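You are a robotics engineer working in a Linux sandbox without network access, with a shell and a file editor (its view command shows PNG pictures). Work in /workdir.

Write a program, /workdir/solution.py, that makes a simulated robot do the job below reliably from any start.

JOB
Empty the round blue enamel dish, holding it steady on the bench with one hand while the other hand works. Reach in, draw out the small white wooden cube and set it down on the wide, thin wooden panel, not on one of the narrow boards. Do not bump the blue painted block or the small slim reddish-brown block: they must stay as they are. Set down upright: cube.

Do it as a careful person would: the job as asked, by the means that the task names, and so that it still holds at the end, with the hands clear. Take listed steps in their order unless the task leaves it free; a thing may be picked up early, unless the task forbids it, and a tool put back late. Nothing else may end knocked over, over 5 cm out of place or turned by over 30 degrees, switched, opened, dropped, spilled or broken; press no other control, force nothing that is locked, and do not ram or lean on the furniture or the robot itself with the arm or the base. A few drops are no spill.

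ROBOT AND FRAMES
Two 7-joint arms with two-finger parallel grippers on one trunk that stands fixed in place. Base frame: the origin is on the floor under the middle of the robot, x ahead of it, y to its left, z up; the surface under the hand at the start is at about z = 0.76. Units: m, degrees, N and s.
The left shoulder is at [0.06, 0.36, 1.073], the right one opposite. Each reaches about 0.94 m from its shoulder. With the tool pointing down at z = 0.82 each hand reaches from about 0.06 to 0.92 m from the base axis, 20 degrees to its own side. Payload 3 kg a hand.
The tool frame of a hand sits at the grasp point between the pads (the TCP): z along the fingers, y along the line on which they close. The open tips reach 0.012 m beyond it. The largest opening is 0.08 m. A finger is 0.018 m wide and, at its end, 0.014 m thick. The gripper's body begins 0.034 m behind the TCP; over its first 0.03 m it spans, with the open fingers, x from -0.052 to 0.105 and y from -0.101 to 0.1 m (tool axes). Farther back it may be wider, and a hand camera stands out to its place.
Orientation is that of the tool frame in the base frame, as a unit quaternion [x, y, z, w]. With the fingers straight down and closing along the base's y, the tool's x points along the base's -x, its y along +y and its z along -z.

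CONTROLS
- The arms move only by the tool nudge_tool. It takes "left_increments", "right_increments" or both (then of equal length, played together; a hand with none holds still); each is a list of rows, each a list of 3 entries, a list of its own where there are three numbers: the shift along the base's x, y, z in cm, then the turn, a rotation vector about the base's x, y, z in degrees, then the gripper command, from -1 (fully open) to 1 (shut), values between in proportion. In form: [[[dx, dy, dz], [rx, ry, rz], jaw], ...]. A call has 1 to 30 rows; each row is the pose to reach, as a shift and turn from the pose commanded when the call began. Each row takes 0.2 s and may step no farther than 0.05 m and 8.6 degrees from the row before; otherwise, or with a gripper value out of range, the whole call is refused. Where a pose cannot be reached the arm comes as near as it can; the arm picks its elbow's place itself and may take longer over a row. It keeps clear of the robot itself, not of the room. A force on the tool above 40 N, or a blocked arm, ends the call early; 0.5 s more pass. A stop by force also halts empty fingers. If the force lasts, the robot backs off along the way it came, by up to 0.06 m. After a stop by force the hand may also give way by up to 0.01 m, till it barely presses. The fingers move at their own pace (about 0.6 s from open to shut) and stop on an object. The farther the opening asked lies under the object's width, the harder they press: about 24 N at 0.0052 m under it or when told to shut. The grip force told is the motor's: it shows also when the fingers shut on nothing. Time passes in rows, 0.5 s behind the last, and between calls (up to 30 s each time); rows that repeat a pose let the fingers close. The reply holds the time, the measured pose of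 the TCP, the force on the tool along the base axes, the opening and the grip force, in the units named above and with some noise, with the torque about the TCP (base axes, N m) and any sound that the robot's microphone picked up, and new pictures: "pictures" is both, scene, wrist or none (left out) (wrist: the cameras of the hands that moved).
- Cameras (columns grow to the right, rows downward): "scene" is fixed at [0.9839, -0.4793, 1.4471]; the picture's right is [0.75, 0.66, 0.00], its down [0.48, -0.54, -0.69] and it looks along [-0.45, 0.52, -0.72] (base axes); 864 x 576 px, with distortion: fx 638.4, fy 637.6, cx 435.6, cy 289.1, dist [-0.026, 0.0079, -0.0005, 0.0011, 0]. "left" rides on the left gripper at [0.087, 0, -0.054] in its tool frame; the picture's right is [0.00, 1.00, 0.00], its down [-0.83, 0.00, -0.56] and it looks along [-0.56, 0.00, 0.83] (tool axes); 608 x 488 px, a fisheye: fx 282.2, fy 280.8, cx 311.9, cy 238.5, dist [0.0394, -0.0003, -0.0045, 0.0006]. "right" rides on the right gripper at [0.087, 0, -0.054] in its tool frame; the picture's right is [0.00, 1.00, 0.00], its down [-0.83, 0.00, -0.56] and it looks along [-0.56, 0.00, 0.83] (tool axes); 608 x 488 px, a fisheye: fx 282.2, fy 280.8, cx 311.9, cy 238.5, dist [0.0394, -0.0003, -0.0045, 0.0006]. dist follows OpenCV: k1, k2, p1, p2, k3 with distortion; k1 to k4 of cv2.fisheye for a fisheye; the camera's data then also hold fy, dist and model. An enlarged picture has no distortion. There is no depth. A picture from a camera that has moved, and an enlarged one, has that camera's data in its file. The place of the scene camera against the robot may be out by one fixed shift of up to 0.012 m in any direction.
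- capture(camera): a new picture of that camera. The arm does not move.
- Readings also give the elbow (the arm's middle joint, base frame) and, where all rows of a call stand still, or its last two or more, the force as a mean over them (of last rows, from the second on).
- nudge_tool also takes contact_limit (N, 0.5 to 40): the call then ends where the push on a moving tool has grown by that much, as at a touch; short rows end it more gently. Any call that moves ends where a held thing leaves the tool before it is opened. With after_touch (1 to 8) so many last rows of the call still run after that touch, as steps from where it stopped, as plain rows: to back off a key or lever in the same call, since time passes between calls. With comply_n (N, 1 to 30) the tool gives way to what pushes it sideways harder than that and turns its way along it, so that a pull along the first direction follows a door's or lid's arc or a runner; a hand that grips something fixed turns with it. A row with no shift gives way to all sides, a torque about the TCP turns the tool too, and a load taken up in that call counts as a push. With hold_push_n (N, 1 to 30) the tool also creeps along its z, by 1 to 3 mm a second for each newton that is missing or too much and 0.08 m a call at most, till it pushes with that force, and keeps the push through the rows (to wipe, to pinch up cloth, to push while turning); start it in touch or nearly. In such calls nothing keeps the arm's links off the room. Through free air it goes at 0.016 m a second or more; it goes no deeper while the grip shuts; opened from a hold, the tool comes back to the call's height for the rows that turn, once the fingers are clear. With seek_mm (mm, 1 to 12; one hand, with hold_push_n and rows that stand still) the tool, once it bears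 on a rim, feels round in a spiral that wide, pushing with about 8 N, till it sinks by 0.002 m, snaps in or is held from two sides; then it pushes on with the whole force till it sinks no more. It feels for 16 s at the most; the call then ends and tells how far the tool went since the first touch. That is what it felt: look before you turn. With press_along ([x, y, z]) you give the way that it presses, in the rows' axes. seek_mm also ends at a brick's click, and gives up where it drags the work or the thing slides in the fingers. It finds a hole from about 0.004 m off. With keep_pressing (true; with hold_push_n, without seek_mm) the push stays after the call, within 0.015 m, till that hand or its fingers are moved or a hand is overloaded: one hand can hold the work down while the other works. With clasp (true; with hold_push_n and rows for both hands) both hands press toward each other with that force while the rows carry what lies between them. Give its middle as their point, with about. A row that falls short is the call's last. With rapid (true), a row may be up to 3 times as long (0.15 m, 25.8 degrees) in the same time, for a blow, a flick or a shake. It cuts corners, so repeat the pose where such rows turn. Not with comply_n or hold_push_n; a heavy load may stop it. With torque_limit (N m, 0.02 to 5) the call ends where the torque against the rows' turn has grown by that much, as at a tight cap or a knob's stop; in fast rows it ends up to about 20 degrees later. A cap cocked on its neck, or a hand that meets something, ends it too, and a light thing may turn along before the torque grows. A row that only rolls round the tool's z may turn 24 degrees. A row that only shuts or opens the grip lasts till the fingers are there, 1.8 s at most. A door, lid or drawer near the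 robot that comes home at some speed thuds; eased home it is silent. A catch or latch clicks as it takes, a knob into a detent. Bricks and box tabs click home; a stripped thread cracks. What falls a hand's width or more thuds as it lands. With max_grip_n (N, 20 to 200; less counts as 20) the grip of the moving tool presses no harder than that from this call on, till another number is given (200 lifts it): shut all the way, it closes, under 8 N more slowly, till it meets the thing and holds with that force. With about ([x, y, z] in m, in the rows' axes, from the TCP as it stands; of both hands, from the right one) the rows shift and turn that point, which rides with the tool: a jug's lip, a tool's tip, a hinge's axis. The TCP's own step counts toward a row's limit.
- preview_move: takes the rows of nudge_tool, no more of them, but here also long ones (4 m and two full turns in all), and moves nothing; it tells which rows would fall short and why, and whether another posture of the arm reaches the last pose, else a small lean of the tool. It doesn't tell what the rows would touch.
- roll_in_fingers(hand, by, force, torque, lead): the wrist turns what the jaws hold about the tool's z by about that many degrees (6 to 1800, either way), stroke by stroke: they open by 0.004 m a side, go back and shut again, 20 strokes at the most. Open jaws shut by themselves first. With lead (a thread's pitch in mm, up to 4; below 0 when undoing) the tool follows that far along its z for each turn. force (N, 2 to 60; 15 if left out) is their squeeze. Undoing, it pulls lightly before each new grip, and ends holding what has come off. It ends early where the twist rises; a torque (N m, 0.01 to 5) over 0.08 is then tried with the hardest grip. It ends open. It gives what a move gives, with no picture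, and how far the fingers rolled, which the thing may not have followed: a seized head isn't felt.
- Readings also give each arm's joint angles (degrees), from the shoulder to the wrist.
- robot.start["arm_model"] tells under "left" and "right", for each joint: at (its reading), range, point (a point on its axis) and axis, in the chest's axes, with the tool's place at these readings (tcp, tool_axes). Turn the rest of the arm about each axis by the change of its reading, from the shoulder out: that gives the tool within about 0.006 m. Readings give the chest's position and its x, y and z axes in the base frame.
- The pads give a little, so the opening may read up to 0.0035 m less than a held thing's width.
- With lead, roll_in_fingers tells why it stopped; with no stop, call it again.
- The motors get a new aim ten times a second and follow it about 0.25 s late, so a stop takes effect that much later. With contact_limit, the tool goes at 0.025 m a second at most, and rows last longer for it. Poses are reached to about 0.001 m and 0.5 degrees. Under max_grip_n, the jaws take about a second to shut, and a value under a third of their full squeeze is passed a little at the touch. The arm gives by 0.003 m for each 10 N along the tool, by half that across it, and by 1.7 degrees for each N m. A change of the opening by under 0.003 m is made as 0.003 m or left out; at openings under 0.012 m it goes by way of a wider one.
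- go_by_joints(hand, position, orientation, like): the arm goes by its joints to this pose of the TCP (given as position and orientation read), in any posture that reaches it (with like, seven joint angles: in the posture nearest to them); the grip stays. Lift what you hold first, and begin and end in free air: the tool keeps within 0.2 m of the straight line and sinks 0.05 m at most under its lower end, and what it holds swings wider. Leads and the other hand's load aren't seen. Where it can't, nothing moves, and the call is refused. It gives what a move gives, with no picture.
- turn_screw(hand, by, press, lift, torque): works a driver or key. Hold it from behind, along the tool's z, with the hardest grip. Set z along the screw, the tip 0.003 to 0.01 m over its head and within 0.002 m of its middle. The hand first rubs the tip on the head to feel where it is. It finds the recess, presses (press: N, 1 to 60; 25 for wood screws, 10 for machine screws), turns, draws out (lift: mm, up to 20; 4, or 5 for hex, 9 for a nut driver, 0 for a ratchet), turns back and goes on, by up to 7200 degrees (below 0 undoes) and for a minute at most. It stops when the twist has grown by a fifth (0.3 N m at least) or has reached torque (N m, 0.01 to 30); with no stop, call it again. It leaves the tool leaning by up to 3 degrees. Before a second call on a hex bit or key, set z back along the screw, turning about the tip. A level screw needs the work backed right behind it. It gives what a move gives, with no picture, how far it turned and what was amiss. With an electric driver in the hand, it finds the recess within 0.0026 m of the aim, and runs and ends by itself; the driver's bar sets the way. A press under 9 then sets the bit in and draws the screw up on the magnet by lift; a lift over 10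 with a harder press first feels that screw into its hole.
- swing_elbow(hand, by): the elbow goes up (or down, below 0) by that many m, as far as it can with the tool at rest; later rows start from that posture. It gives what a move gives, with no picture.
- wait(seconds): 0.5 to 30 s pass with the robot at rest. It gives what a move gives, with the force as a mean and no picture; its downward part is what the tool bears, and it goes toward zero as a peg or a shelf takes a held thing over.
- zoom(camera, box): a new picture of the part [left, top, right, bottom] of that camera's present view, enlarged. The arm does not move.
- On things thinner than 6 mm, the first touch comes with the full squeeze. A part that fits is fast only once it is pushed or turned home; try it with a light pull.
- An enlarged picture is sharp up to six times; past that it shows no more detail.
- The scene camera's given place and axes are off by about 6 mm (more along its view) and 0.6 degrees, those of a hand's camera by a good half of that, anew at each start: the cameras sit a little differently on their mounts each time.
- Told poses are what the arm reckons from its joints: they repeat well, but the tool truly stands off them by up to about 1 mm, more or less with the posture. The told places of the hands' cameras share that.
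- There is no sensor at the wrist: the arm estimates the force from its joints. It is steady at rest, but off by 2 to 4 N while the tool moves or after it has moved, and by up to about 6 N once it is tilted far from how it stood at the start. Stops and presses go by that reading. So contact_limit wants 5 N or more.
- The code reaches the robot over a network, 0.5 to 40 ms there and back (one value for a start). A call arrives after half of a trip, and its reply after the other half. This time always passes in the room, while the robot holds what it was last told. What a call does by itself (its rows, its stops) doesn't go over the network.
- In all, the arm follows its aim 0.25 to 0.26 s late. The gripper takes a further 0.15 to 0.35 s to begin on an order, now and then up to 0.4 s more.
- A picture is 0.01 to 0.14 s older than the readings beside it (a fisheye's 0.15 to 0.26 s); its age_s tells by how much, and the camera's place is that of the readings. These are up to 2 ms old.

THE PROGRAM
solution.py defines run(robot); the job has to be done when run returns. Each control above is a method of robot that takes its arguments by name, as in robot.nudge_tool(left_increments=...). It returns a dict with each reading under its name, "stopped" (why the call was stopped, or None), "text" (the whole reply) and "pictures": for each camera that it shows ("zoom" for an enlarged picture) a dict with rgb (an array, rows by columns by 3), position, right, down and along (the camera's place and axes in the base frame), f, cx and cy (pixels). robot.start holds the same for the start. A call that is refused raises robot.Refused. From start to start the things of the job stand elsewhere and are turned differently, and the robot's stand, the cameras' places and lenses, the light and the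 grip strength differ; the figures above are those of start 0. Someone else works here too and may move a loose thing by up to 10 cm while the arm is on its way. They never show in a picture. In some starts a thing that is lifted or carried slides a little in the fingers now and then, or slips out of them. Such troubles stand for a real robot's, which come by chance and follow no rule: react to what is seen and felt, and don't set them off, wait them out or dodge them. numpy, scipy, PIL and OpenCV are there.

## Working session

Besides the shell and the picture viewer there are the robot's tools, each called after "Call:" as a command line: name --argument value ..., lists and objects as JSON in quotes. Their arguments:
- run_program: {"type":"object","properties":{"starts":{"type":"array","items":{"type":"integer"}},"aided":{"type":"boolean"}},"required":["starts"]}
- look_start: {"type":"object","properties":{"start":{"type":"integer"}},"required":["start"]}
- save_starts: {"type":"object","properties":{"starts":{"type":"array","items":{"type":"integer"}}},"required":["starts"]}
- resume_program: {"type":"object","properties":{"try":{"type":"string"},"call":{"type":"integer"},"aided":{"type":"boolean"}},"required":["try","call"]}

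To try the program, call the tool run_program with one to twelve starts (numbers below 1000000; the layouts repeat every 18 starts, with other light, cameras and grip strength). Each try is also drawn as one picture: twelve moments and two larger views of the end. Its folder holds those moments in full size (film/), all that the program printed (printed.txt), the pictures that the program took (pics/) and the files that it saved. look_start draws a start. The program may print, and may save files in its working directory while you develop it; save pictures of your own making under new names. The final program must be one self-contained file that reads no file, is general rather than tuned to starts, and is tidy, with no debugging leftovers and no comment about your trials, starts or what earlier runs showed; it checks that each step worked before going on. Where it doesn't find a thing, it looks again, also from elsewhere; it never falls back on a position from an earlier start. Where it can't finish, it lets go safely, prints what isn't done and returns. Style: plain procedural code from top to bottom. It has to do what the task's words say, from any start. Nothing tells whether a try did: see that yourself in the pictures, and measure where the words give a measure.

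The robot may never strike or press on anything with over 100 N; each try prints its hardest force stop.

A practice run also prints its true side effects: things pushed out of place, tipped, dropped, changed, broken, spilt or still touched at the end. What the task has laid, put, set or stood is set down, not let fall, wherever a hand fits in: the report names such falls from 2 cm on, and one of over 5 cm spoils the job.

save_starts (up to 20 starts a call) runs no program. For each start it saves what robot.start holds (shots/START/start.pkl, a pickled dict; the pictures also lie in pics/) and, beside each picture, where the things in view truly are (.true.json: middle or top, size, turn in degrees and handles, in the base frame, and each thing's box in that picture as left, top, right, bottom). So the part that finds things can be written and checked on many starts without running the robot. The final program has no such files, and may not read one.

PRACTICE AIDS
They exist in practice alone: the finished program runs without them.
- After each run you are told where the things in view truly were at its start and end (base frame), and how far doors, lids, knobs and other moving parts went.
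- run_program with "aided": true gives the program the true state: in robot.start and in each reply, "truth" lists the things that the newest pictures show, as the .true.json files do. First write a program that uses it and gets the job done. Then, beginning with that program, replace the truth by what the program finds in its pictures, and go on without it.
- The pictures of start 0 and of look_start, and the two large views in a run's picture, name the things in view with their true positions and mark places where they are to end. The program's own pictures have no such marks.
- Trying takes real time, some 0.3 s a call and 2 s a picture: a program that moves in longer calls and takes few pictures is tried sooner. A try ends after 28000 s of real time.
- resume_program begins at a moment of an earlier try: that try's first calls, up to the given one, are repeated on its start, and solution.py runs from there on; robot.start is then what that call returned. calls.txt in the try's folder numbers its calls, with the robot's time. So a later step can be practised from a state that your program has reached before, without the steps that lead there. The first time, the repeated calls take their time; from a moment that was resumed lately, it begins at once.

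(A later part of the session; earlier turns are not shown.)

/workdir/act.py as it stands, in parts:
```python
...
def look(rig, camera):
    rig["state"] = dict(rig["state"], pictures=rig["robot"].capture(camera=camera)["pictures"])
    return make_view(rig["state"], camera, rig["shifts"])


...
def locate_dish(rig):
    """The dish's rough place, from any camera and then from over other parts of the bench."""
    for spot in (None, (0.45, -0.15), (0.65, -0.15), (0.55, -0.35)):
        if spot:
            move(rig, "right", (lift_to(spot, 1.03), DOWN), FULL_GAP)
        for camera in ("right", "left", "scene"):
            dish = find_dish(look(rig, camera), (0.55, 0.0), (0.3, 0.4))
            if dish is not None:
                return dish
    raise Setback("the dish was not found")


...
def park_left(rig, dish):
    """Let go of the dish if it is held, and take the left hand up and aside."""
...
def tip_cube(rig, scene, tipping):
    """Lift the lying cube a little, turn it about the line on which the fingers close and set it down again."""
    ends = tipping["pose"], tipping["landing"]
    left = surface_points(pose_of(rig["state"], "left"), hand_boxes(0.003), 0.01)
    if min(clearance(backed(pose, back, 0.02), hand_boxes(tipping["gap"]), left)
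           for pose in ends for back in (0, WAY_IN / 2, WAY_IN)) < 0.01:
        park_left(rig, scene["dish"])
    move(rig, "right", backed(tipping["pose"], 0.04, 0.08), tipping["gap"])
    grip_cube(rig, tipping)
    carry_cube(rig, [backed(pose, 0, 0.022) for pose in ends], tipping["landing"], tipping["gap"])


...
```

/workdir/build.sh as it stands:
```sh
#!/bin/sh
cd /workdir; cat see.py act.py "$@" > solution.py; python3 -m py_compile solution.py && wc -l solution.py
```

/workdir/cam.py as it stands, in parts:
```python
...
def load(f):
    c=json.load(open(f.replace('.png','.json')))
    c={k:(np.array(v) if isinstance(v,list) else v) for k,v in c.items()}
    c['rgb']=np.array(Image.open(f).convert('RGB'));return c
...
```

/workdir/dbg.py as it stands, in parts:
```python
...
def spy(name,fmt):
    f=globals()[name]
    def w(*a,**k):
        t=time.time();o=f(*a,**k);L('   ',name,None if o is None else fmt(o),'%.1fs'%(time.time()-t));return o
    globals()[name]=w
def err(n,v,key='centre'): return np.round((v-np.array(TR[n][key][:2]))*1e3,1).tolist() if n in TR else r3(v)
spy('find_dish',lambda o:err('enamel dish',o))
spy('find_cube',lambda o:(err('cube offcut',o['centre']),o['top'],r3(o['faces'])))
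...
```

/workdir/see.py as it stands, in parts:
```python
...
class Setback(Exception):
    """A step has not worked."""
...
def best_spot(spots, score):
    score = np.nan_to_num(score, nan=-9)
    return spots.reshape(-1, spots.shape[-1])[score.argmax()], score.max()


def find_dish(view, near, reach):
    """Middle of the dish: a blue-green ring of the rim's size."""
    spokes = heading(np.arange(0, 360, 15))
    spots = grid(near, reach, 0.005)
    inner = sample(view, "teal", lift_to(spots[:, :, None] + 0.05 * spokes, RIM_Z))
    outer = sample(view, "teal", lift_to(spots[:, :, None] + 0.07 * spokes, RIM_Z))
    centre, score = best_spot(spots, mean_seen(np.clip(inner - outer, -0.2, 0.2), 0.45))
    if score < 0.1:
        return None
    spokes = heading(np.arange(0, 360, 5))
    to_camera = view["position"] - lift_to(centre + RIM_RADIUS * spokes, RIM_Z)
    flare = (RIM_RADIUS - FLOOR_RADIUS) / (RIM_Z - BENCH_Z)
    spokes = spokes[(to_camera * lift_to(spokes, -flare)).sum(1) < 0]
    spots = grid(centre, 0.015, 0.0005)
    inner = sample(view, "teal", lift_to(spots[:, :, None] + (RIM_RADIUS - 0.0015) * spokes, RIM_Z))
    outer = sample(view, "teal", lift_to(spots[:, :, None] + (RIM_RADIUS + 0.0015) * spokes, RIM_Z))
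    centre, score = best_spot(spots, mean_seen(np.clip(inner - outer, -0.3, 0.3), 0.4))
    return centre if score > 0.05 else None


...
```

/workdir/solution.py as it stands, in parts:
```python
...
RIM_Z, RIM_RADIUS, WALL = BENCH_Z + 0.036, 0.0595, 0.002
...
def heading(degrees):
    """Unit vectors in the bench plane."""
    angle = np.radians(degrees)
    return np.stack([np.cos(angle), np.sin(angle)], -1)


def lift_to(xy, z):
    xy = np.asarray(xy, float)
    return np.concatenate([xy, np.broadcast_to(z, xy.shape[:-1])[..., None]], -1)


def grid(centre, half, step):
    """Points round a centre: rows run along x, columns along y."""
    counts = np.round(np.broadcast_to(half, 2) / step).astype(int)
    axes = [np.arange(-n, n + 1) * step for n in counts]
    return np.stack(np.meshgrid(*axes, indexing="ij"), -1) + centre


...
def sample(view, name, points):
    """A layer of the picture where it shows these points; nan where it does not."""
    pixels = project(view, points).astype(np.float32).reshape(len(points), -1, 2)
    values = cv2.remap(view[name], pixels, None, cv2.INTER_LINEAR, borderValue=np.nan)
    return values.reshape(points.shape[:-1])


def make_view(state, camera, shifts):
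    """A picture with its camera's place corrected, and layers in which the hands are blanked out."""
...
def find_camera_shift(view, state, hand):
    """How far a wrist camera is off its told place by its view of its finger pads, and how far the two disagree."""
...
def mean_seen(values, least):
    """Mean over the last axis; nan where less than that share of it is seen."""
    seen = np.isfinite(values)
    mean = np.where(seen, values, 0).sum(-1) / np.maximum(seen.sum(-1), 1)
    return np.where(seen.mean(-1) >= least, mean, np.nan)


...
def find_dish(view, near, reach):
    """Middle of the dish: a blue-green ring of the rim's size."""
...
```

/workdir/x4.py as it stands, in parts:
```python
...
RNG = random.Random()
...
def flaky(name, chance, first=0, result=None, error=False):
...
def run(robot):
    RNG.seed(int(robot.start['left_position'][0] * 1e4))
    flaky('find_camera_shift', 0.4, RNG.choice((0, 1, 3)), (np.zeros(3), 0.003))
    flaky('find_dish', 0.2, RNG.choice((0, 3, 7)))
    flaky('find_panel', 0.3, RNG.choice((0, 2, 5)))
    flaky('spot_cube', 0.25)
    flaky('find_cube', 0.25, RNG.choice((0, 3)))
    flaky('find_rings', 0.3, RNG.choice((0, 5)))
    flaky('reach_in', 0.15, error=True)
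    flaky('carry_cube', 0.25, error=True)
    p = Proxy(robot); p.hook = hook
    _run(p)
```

```bash
cd /workdir && ./build.sh >/dev/null; cut -c1-150 runs/029_start500/log.txt | head -70; grep -c "FUZZ find_panel" runs/029_start500/log.txt; grep -E "^ +find_panel|^ +spot_cube|^ +find_dish|^ +find_cube" runs/029_start500/log.txt | awk '{print $1, ($2=="None"?"None":"ok")}' | sort | uniq -c
```

```text
1 0.0 cap calibrate/look left [0.6407, -0.235, 1.0617] F [0.0, 0.0, 0.0] gap 0.0801 0.0  ('enam', [0.436, 0.02, 0.778], -90.0, 0) ('cube', [0.437, 0.0
    FUZZ find_camera_shift
2 1.2 nud do_job/calibrate left [0.5065, 0.3355, 0.9961] F [0.4, -1.6, 1.4] gap 0.0801 0.0  ('enam', [0.436, 0.02, 0.778], -90.0, 0) ('cube', [0.437, 
3 1.2 cap calibrate/look left [0.6407, -0.2348, 1.0617] F [-0.1, 0.2, -0.3] gap 0.0801 0.0  ('enam', [0.436, 0.02, 0.778], -90.0, 0) ('cube', [0.437, 
    FUZZ find_camera_shift
4 2.4 nud do_job/calibrate left [0.4665, 0.355, 0.9967] F [0.5, -1.0, 0.6] gap 0.0801 0.2  ('enam', [0.436, 0.02, 0.778], -90.0, 0) ('cube', [0.437, 0
5 2.4 cap calibrate/look left [0.6407, -0.2348, 1.0617] F [-0.1, 0.2, -0.9] gap 0.0801 0.1  ('enam', [0.436, 0.02, 0.778], -90.0, 0) ('cube', [0.437, 
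    FUZZ find_camera_shift
6 3.6 nud do_job/calibrate left [0.4262, 0.3755, 0.9963] F [-0.8, -1.4, 2.3] gap 0.0801 0.0  ('enam', [0.436, 0.02, 0.778], -90.0, 0) ('cube', [0.437,
7 3.6 cap calibrate/look left [0.6408, -0.2347, 1.0618] F [-0.1, -0.2, -0.7] gap 0.0801 0.0  ('enam', [0.436, 0.02, 0.778], -90.0, 0) ('cube', [0.437,
    FUZZ find_camera_shift
8 3.6 cap calibrate/look right [0.6408, -0.2347, 1.0618] F [-0.1, -0.2, -0.7] gap 0.0801 0.0  ('enam', [0.436, 0.02, 0.778], -90.0, 0) ('cube', [0.437
    FUZZ find_camera_shift
9 4.8 nud do_job/calibrate right [0.6007, -0.2548, 1.0616] F [-0.7, 0.6, -0.8] gap 0.0801 0.1  ('enam', [0.436, 0.02, 0.778], -90.0, 0) ('cube', [0.43
10 4.8 cap calibrate/look right [0.6007, -0.2548, 1.0616] F [-0.7, 0.6, -0.8] gap 0.0801 0.1  ('enam', [0.436, 0.02, 0.778], -90.0, 0) ('cube', [0.437
    FUZZ find_camera_shift
11 6.0 nud do_job/calibrate right [0.5607, -0.2746, 1.0616] F [-0.3, 1.3, -0.5] gap 0.0801 0.1  ('enam', [0.436, 0.02, 0.778], -90.0, 0) ('cube', [0.4
12 6.0 cap calibrate/look right [0.5607, -0.2746, 1.0616] F [-0.3, 1.3, -0.5] gap 0.0801 0.1  ('enam', [0.436, 0.02, 0.778], -90.0, 0) ('cube', [0.437
    find_camera_shift ([-0.0035, 0.0022, 0.0061], 0.0002) 0.0s
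13 6.0 cap locate_dish/look right [0.5607, -0.2746, 1.0616] F [-0.3, 1.3, -0.5] gap 0.0801 0.1  ('enam', [0.436, 0.02, 0.778], -90.0, 0) ('cube', [0.4
    FUZZ find_dish
14 6.0 cap locate_dish/look left [0.5607, -0.2746, 1.0616] F [-0.3, 1.3, -0.5] gap 0.0801 0.1  ('enam', [0.436, 0.02, 0.778], -90.0, 0) ('cube', [0.43
    FUZZ find_dish
15 6.0 cap locate_dish/look scene [0.5607, -0.2746, 1.0616] F [-0.3, 1.3, -0.5] gap 0.0801 0.1  ('enam', [0.436, 0.02, 0.778], -90.0, 0) ('cube', [0.4
    FUZZ find_dish
16 8.0 nud locate_dish/move right [0.45, -0.1501, 1.0304] F [-0.2, -0.4, -1.4] gap 0.0801 0.1  ('enam', [0.436, 0.02, 0.778], -90.0, 0) ('cube', [0.43
17 8.0 cap locate_dish/look right [0.45, -0.1501, 1.0304] F [-0.2, -0.4, -1.4] gap 0.0801 0.1  ('enam', [0.436, 0.02, 0.778], -90.0, 0) ('cube', [0.43
    FUZZ find_dish
18 8.0 cap locate_dish/look left [0.45, -0.1501, 1.0304] F [-0.2, -0.4, -1.4] gap 0.0801 0.1  ('enam', [0.436, 0.02, 0.778], -90.0, 0) ('cube', [0.437
    FUZZ find_dish
19 8.0 cap locate_dish/look scene [0.45, -0.1501, 1.0304] F [-0.2, -0.4, -1.4] gap 0.0801 0.1  ('enam', [0.436, 0.02, 0.778], -90.0, 0) ('cube', [0.43
    FUZZ find_dish
20 10.1 nud locate_dish/move right [0.6505, -0.1506, 1.03] F [-0.6, 0.5, -0.6] gap 0.0801 0.1  ('enam', [0.436, 0.02, 0.778], -90.0, 0) ('cube', [0.43
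21 10.1 cap locate_dish/look right [0.6505, -0.1506, 1.03] F [-0.6, 0.5, -0.6] gap 0.0801 0.1  ('enam', [0.436, 0.02, 0.778], -90.0, 0) ('cube', [0.43
    FUZZ find_dish
22 10.1 cap locate_dish/look left [0.6505, -0.1506, 1.03] F [-0.6, 0.5, -0.6] gap 0.0801 0.1  ('enam', [0.436, 0.02, 0.778], -90.0, 0) ('cube', [0.437
    find_dish [244.5, 133.5] 0.1s
23 13.2 nud park_left/park left [0.6999, 0.3939, 1.0004] F [-2.4, -3.5, 3.3] gap 0.018 0.1  ('enam', [0.436, 0.02, 0.778], -90.0, 0) ('cube', [0.437, 
24 16.7 nud survey/move right [0.7506, -0.0272, 1.0298] F [0.1, -1.3, -2.3] gap 0.0119 0.1  ('enam', [0.436, 0.02, 0.778], -90.0, 0) ('cube', [0.437, 
25 16.7 cap survey/look right [0.7506, -0.0272, 1.0298] F [0.1, -1.3, -2.3] gap 0.0119 0.1  ('enam', [0.436, 0.02, 0.778], -90.0, 0) ('cube', [0.437, 
    find_dish None 0.0s
    FUZZ find_panel
    spot_cube None 0.1s
    FUZZ refused nudge_tool
26 17.8 nud survey/move right [0.751, -0.0258, 1.0302] F [-0.4, -0.5, -2.5] gap 0.0119 0.0  ('enam', [0.436, 0.02, 0.778], -90.0, 0) ('cube', [0.437, 
27 17.8 cap survey/look right [0.751, -0.0258, 1.0302] F [-0.4, -0.5, -2.5] gap 0.0119 0.0  ('enam', [0.436, 0.02, 0.778], -90.0, 0) ('cube', [0.437, 
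    FUZZ find_dish
    FUZZ find_panel
    spot_cube None 0.1s
28 19.3 nud survey/move right [0.79, -0.1168, 1.0596] F [-0.4, -0.6, -1.4] gap 0.0119 0.1  ('enam', [0.436, 0.02, 0.778], -90.0, 0) ('cube', [0.437, 0
29 19.3 cap survey/look right [0.79, -0.1168, 1.0596] F [-0.4, -0.6, -1.4] gap 0.0119 0.1  ('enam', [0.436, 0.02, 0.778], -90.0, 0) ('cube', [0.437, 0
    find_dish None 0.0s
    FUZZ find_panel
    spot_cube None 0.1s
30 21.3 nud survey/move right [0.6605, -0.0064, 1.0002] F [0.3, -0.3, -0.5] gap 0.0119 0.0  ('enam', [0.436, 0.02, 0.778], -90.0, 0) ('cube', [0.437, 
31 21.3 cap survey/look right [0.6605, -0.0064, 1.0002] F [0.3, -0.3, -0.5] gap 0.0119 0.0  ('enam', [0.436, 0.02, 0.778], -90.0, 0) ('cube', [0.437, 
    find_dish None 0.0s
    FUZZ find_panel
    FUZZ spot_cube
32 22.7 nud survey/move right [0.7501, -0.0273, 1.0299] F [-0.1, -1.2, -0.3] gap 0.0119 0.1  ('enam', [0.436, 0.02, 0.778], -90.0, 0) ('cube', [0.437,
33 22.7 cap survey/look right [0.7501, -0.0273, 1.0299] F [-0.1, -1.2, -0.3] gap 0.0119 0.1  ('enam', [0.436, 0.02, 0.778], -90.0, 0) ('cube', [0.437,
    find_dish None 0.0s
    FUZZ find_panel
    FUZZ spot_cube
34 24.9 nud survey/move right [0.7907, -0.1152, 1.0604] F [-0.6, -2.1, -0.4] gap 0.0119 0.0  ('enam', [0.436, 0.02, 0.778], -90.0, 0) ('cube', [0.437,
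35 24.9 cap survey/look right [0.7907, -0.1152, 1.0604] F [-0.6, -2.1, -0.4] gap 0.0119 0.0  ('enam', [0.436, 0.02, 0.778], -90.0, 0) ('cube', [0.437,
    find_dish None 0.0s
    find_panel ([-2.5, -0.5], 611) 0.3s
    spot_cube None 0.1s
36 28.0 nud survey/move right [0.6609, -0.0077, 0.9994] F [-0.7, -0.4, -0.5] gap 0.0119 0.0  ('enam', [0.436, 0.02, 0.778], -90.0, 0) ('cube', [0.437,
24
     68 find_dish None
      1 find_dish ok
     24 find_panel None
     18 find_panel ok
     67 spot_cube None
```

View /workdir/runs/029_start500/film.png

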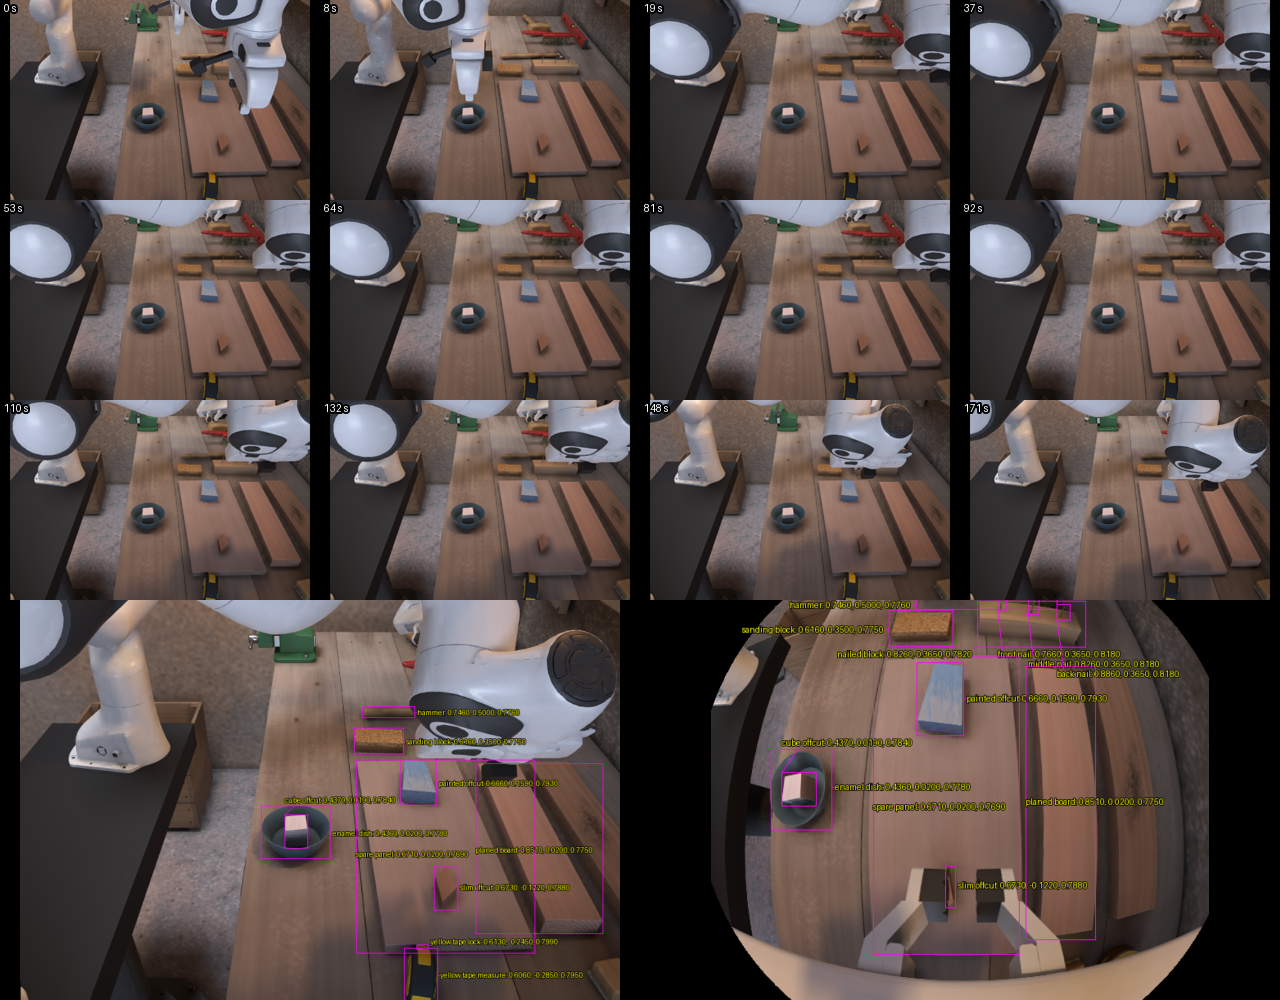

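```bash
cd /workdir && cat > t23.py <<'EOF'
import pickle, numpy as np, glob, json, sys
import solution as S
from solution import *
def scores(view, near, reach):
    spokes = heading(np.arange(0, 360, 15))
    spots = grid(near, reach, 0.005)
    inner = sample(view, "teal", lift_to(spots[:, :, None] + 0.05 * spokes, RIM_Z))
    outer = sample(view, "teal", lift_to(spots[:, :, None] + 0.07 * spokes, RIM_Z))
    return spots, mean_seen(np.clip(inner - outer, -0.2, 0.2), 0.45)
def truth(d):
    for c in ('scene','right','left'):
        t=json.load(open(f'{d}/pics/000_{c}.true.json'))
        t=t if isinstance(t,list) else t.get('things') or list(t.values())[0]
        for x in t:
            if x['name']=='enamel dish': return np.array(x['centre'][:2])
for d in sorted(glob.glob('shots/*'),key=lambda s:int(s.split('/')[1])):
    st=pickle.load(open(d+'/start.pkl','rb')); T=truth(d); sh={}; o=[]
    for h in('left','right'):
        s,m=find_camera_shift(make_view(st,h,{}),st,h); sh[h]=s if m<0.0015 else np.zeros(3); o.append('%.1f'%(m*1e3))
    for c in('right','left','scene'):
        v=make_view(st,c,sh); sp,sc=scores(v,(0.55,0),(0.3,0.4)); sc=np.nan_to_num(sc,nan=-9)
        near=np.linalg.norm(sp-T,axis=-1)<0.04; far=np.linalg.norm(sp-T,axis=-1)>0.1
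        r=find_dish(v,(0.55,0),(0.3,0.4))
        o.append('%s true %.3f false %.3f -> %s'%(c[0],max(sc[near].max(),0),sc[far].max(),None if r is None else int(np.linalg.norm(r-T)*1e3)))
    print(d[6:],' | '.join(o))
EOF
python3 t23.py
```

```text
0 0.2 | 1.4 | r true 0.200 false 0.096 -> 1 | l true 0.200 false 0.133 -> 1 | s true 0.179 false 0.093 -> 15
1 0.0 | 0.3 | r true 0.199 false 0.102 -> 1 | l true 0.200 false 0.157 -> 1 | s true 0.200 false 0.092 -> 25
2 0.2 | 0.0 | r true 0.195 false 0.156 -> 1 | l true 0.200 false 0.164 -> 2 | s true 0.199 false 0.089 -> 5
3 0.0 | 0.2 | r true 0.199 false 0.108 -> 5 | l true 0.199 false 0.155 -> 3 | s true 0.164 false 0.099 -> 15
4 0.3 | 0.2 | r true 0.191 false 0.129 -> 1 | l true 0.198 false 0.148 -> 4 | s true 0.191 false 0.109 -> 0
5 0.2 | 0.3 | r true 0.199 false 0.116 -> 6 | l true 0.200 false 0.146 -> 2 | s true 0.163 false 0.095 -> 7
6 0.0 | 0.2 | r true 0.200 false 0.118 -> 5 | l true 0.200 false 0.127 -> 1 | s true 0.184 false 0.081 -> 2
7 0.2 | 0.2 | r true 0.200 false 0.122 -> 4 | l true 0.200 false 0.127 -> 2 | s true 0.193 false 0.135 -> 2
8 0.3 | 0.0 | r true 0.200 false 0.101 -> 1 | l true 0.199 false 0.150 -> 2 | s true 0.171 false 0.094 -> 12
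9 0.0 | 0.1 | r true 0.199 false 0.108 -> 3 | l true 0.200 false 0.154 -> 2 | s true 0.200 false 0.094 -> 8
10 0.1 | 0.3 | r true 0.198 false 0.105 -> 4 | l true 0.200 false 0.153 -> 2 | s true 0.200 false 0.096 -> 4
11 0.1 | 1.3 | r true 0.187 false 0.117 -> 2 | l true 0.200 false 0.150 -> 0 | s true 0.193 false 0.097 -> 1
12 0.2 | 0.1 | r true 0.199 false 0.101 -> 1 | l true 0.200 false 0.116 -> 3 | s true 0.200 false 0.101 -> 12
13 0.1 | 0.0 | r true 0.198 false 0.166 -> 5 | l true 0.200 false 0.157 -> 1 | s true 0.200 false 0.094 -> 8
14 0.3 | 0.1 | r true 0.200 false 0.109 -> 4 | l true 0.179 false 0.120 -> None | s true 0.180 false 0.130 -> 27
15 0.2 | 0.3 | r true 0.105 false 0.082 -> None | l true 0.182 false 0.117 -> 1 | s true 0.198 false 0.150 -> 17
16 0.5 | 0.4 | r true 0.199 false 0.119 -> 2 | l true 0.200 false 0.148 -> 2 | s true 0.196 false 0.099 -> 15
17 0.0 | 0.0 | r true 0.200 false 0.103 -> 3 | l true 0.200 false 0.115 -> 3 | s true 0.200 false 0.095 -> 5
320 3.1 | 0.0 | r true 0.200 false 0.091 -> 2 | l true 0.200 false 0.116 -> None | s true 0.199 false 0.126 -> 40
500 0.1 | 0.0 | r true 0.072 false 0.094 -> None | l true 0.200 false 0.133 -> 1 | s true 0.186 false 0.097 -> 12
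501 0.2 | 0.2 | r true 0.200 false 0.099 -> 2 | l true 0.200 false 0.116 -> 2 | s true 0.189 false 0.150 -> 6
502 0.7 | 0.2 | r true 0.199 false 0.115 -> 2 | l true 0.200 false 0.120 -> 2 | s true 0.193 false 0.101 -> 17
503 0.2 | 0.3 | r true 0.200 false 0.110 -> 4 | l true 0.200 false 0.134 -> 1 | s true 0.200 false 0.129 -> 9
504 0.1 | 0.0 | r true 0.200 false 0.098 -> 5 | l true 0.200 false 0.122 -> 1 | s true 0.200 false 0.093 -> 13
505 0.1 | 0.2 | r true 0.200 false 0.128 -> 4 | l true 0.200 false 0.148 -> 3 | s true 0.200 false 0.099 -> 11
506 0.1 | 0.2 | r true 0.197 false 0.131 -> 4 | l true 0.200 false 0.127 -> 1 | s true 0.200 false 0.091 -> 27
507 0.1 | 0.1 | r true 0.200 false 0.103 -> 5 | l true 0.200 false 0.133 -> 5 | s true 0.200 false 0.103 -> 10
508 0.6 | 0.3 | r true 0.199 false 0.112 -> 8 | l true 0.200 false 0.132 -> 3 | s true 0.194 false 0.086 -> 5
509 0.4 | 0.2 | r true 0.200 false 0.103 -> 15 | l true 0.200 false 0.141 -> 2 | s true 0.167 false 0.107 -> 15
510 0.1 | 0.2 | r true 0.200 false 0.110 -> 0 | l true 0.200 false 0.143 -> 1 | s true 0.200 false 0.096 -> 8
511 0.0 | 0.3 | r true 0.200 false 0.106 -> 4 | l true 0.200 false 0.130 -> 2 | s true 0.193 false 0.098 -> 6
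512 0.0 | 0.0 | r true 0.200 false 0.115 -> 2 | l true 0.200 false 0.190 -> 1 | s true 0.200 false 0.095 -> 3
513 0.3 | 0.5 | r true 0.198 false 0.105 -> 2 | l true 0.200 false 0.137 -> 2 | s true 0.200 false 0.097 -> 10
514 0.0 | 0.0 | r true 0.197 false 0.136 -> 1 | l true 0.200 false 0.143 -> 2 | s true 0.174 false 0.089 -> 1
515 0.2 | 0.1 | r true 0.197 false 0.090 -> 5 | l true 0.192 false 0.139 -> 2 | s true 0.173 false 0.129 -> 7
516 0.5 | 0.3 | r true 0.200 false 0.096 -> 4 | l true 0.200 false 0.154 -> None | s true 0.159 false 0.102 -> 10
517 0.4 | 0.2 | r true 0.196 false 0.140 -> 3 | l true 0.200 false 0.147 -> 2 | s true 0.177 false 0.093 -> 18
518 0.3 | 1.4 | r true 0.199 false 0.100 -> 0 | l true 0.042 false 0.120 -> None | s true 0.200 false 0.124 -> 4
519 0.2 | 0.0 | r true 0.200 false 0.093 -> 1 | l true 0.183 false 0.137 -> 1 | s true 0.168 false 0.118 -> 20
```

```bash
cd /workdir && cat > t24.py <<'EOF'
import pickle, numpy as np, glob, json, sys, warnings
warnings.simplefilter('ignore')
from solution import *
def truth(d):
    for c in ('scene','right','left'):
        t=json.load(open(f'{d}/pics/000_{c}.true.json'))
        t=t if isinstance(t,list) else t.get('things') or list(t.values())[0]
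        for x in t:
            if x['name']=='enamel dish': return np.array(x['centre'][:2])
V={
 'mean45':lambda c:mean_seen(np.clip(c,-.2,.2),.45),
 'mean90':lambda c:mean_seen(np.clip(c,-.2,.2),.9),
 'sum':lambda c:np.nan_to_num(np.clip(c,-.2,.2)).mean(-1),
 'q25':lambda c:np.sort(np.nan_to_num(c),-1)[...,6],
 'q17':lambda c:np.sort(np.nan_to_num(c),-1)[...,4],
 'q12':lambda c:np.sort(np.nan_to_num(c),-1)[...,3],
}
R={k:[] for k in V}
for d in sorted(glob.glob('shots/*'),key=lambda s:int(s.split('/')[1])):
    st=pickle.load(open(d+'/start.pkl','rb')); T=truth(d); sh={}
    for h in('left','right'):
        s,m=find_camera_shift(make_view(st,h,{}),st,h); sh[h]=s if m<0.0015 else np.zeros(3)
    row={k:[] for k in V}
    for c in('right','left','scene'):
        view=make_view(st,c,sh); spokes = heading(np.arange(0, 360, 15)); sp = grid((0.55,0),(0.3,0.4), 0.005)
        con = sample(view, "teal", lift_to(sp[:, :, None] + 0.05 * spokes, RIM_Z))-sample(view, "teal", lift_to(sp[:, :, None] + 0.07 * spokes, RIM_Z))
        near=np.linalg.norm(sp-T,axis=-1)<0.05; far=np.linalg.norm(sp-T,axis=-1)>0.07
        for k,f in V.items():
            sc=np.nan_to_num(f(con)); row[k].append((sc[near].max(),sc[far].max()))
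    for k in V: R[k].append(row[k])
np.set_printoptions(precision=3,suppress=True,linewidth=200)
for k in V:
    a=np.array(R[k]); print(k,'best-of-3 true, lowest:',np.sort(a[:,:,0].max(1))[:5],'false, highest:',np.sort(a[:,:,1].ravel())[-5:],'scene true lowest',np.sort(a[:,2,0])[:4])
EOF
python3 t24.py
```

```text
mean45 best-of-3 true, lowest: [0.197 0.198 0.198 0.199 0.2  ] false, highest: [0.157 0.157 0.164 0.166 0.19 ] scene true lowest [0.159 0.163 0.164 0.167]
mean90 best-of-3 true, lowest: [0.159 0.183 0.186 0.192 0.195] false, highest: [0.152 0.154 0.155 0.157 0.164] scene true lowest [0.159 0.163 0.164 0.167]
sum best-of-3 true, lowest: [0.159 0.183 0.186 0.189 0.192] false, highest: [0.15  0.154 0.155 0.157 0.16 ] scene true lowest [0.159 0.163 0.164 0.167]
q25 best-of-3 true, lowest: [0.231 0.236 0.236 0.244 0.245] false, highest: [0.152 0.153 0.154 0.162 0.18 ] scene true lowest [0.142 0.152 0.191 0.2  ]
q17 best-of-3 true, lowest: [0.192 0.214 0.215 0.216 0.219] false, highest: [0.086 0.086 0.095 0.099 0.1  ] scene true lowest [0.111 0.126 0.132 0.177]
q12 best-of-3 true, lowest: [0.109 0.134 0.18  0.199 0.206] false, highest: [0.07  0.071 0.073 0.082 0.083] scene true lowest [0.1   0.109 0.119 0.121]
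```

```bash
cd /workdir && python3 - <<'EOF'
def sub(path, old, new):
    s=open(path).read(); assert s.count(old)==1,(path,old,s.count(old)); open(path,'w').write(s.replace(old,new))
def rep(old,new): sub([p for p in('see.py','act.py') if old in open(p).read()][0],old,new)
rep('''def find_dish(view, near, reach):
    """Middle of the dish: a blue-green ring of the rim's size."""
    spokes = heading(np.arange(0, 360, 15))
    spots = grid(near, reach, 0.005)
    inner = sample(view, "teal", lift_to(spots[:, :, None] + 0.05 * spokes, RIM_Z))
    outer = sample(view, "teal", lift_to(spots[:, :, None] + 0.07 * spokes, RIM_Z))
    centre, score = best_spot(spots, mean_seen(np.clip(inner - outer, -0.2, 0.2), 0.45))
''','''def rim_contrast(view, spots):
    """How much more blue-green it is inside than outside a rim round each spot, spoke by spoke."""
    spokes = heading(np.arange(0, 360, 15))
    inner = sample(view, "teal", lift_to(spots[:, :, None] + 0.05 * spokes, RIM_Z))
    return inner - sample(view, "teal", lift_to(spots[:, :, None] + 0.07 * spokes, RIM_Z))


def spot_dish(view):
    """The dish's rough place anywhere in reach: a rim that stands out nearly all the way round."""
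    spots = grid((0.55, 0.0), (0.3, 0.4), 0.005)
    spot, score = best_spot(spots, np.quantile(np.nan_to_num(rim_contrast(view, spots)), 0.17, axis=-1))
    return spot if score > 0.14 else None


def find_dish(view, near, reach):
    """Middle of the dish, from as much of its rim as is seen."""
    spots = grid(near, reach, 0.005)
    centre, score = best_spot(spots, mean_seen(np.clip(rim_contrast(view, spots), -0.2, 0.2), 0.45))
''')
rep('''            dish = find_dish(look(rig, camera), (0.55, 0.0), (0.3, 0.4))
''','''            dish = spot_dish(look(rig, camera))
''')
rep('''                park_left(rig, scene["dish"])
                raise Setback("the dish, the panel and the cube were not all made out")
''','''                park_left(rig, scene["dish"])
                scene["dish"] = locate_dish(rig)
                raise Setback("the dish, the panel and the cube were not all made out")
''')
sub('dbg.py',"spy('find_dish'","spy('spot_dish',lambda o:err('enamel dish',o))\nspy('find_dish'")
sub('x4.py',"    flaky('find_dish', 0.2, RNG.choice((0, 3, 7)))\n","    flaky('spot_dish', 0.2, RNG.choice((0, 3, 7)))\n    flaky('find_dish', 0.2, RNG.choice((0, 4)))\n")
EOF
./build.sh && cat > t25.py <<'EOF'
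import pickle, numpy as np, glob, json
from solution import *
def truth(d):
    for c in ('scene','right','left'):
        t=json.load(open(f'{d}/pics/000_{c}.true.json'))
        t=t if isinstance(t,list) else t.get('things') or list(t.values())[0]
        for x in t:
            if x['name']=='enamel dish': return np.array(x['centre'][:2])
for d in sorted(glob.glob('shots/*'),key=lambda s:int(s.split('/')[1])):
    st=pickle.load(open(d+'/start.pkl','rb')); T=truth(d); sh={}
    for h in('left','right'):
        s,m=find_camera_shift(make_view(st,h,{}),st,h); sh[h]=s if m<0.0015 else np.zeros(3)
    print(d[6:],[None if r is None else int(np.linalg.norm(r-T)*1e3) for c in('right','left','scene') for r in [spot_dish(make_view(st,c,sh))]],end='; ')
EOF
python3 t25.py; ./build.sh dbg.py x4.py
```

```text
865 solution.py
0 [8, 9, 15]; 1 [7, 7, 25]; 2 [9, 5, 8]; 3 [11, 10, 11]; 4 [7, 9, 5]; 5 [10, 5, None]; 6 [10, 4, 5]; 7 [11, 4, 6]; 8 [7, 7, 9]; 9 [10, 4, 13]; 10 [11, 5, 7]; 11 [5, 7, 8]; 12 [7, 8, 15]; 13 [12, 5, 8]; 14 [10, None, 24]; 15 [None, None, 16]; 16 [5, 7, 13]; 17 [10, None, 1]; 320 [None, None, 37]; 500 [None, None, 5]; 501 [5, None, 10]; 502 [10, None, 22]; 503 [11, 5, 9]; 504 [None, 3, 8]; 505 [11, 4, 14]; 506 [10, 7, 34]; 507 [10, 0, 14]; 508 [15, 7, 11]; 509 [None, 5, 10]; 510 [6, 5, 10]; 511 [15, 6, 5]; 512 [11, 7, 0]; 513 [7, 6, 10]; 514 [10, 0, 7]; 515 [None, 5, None]; 516 [None, None, 13]; 517 [8, 8, 19]; 518 [None, None, 6]; 519 [None, 5, None]; 957 solution.py
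```

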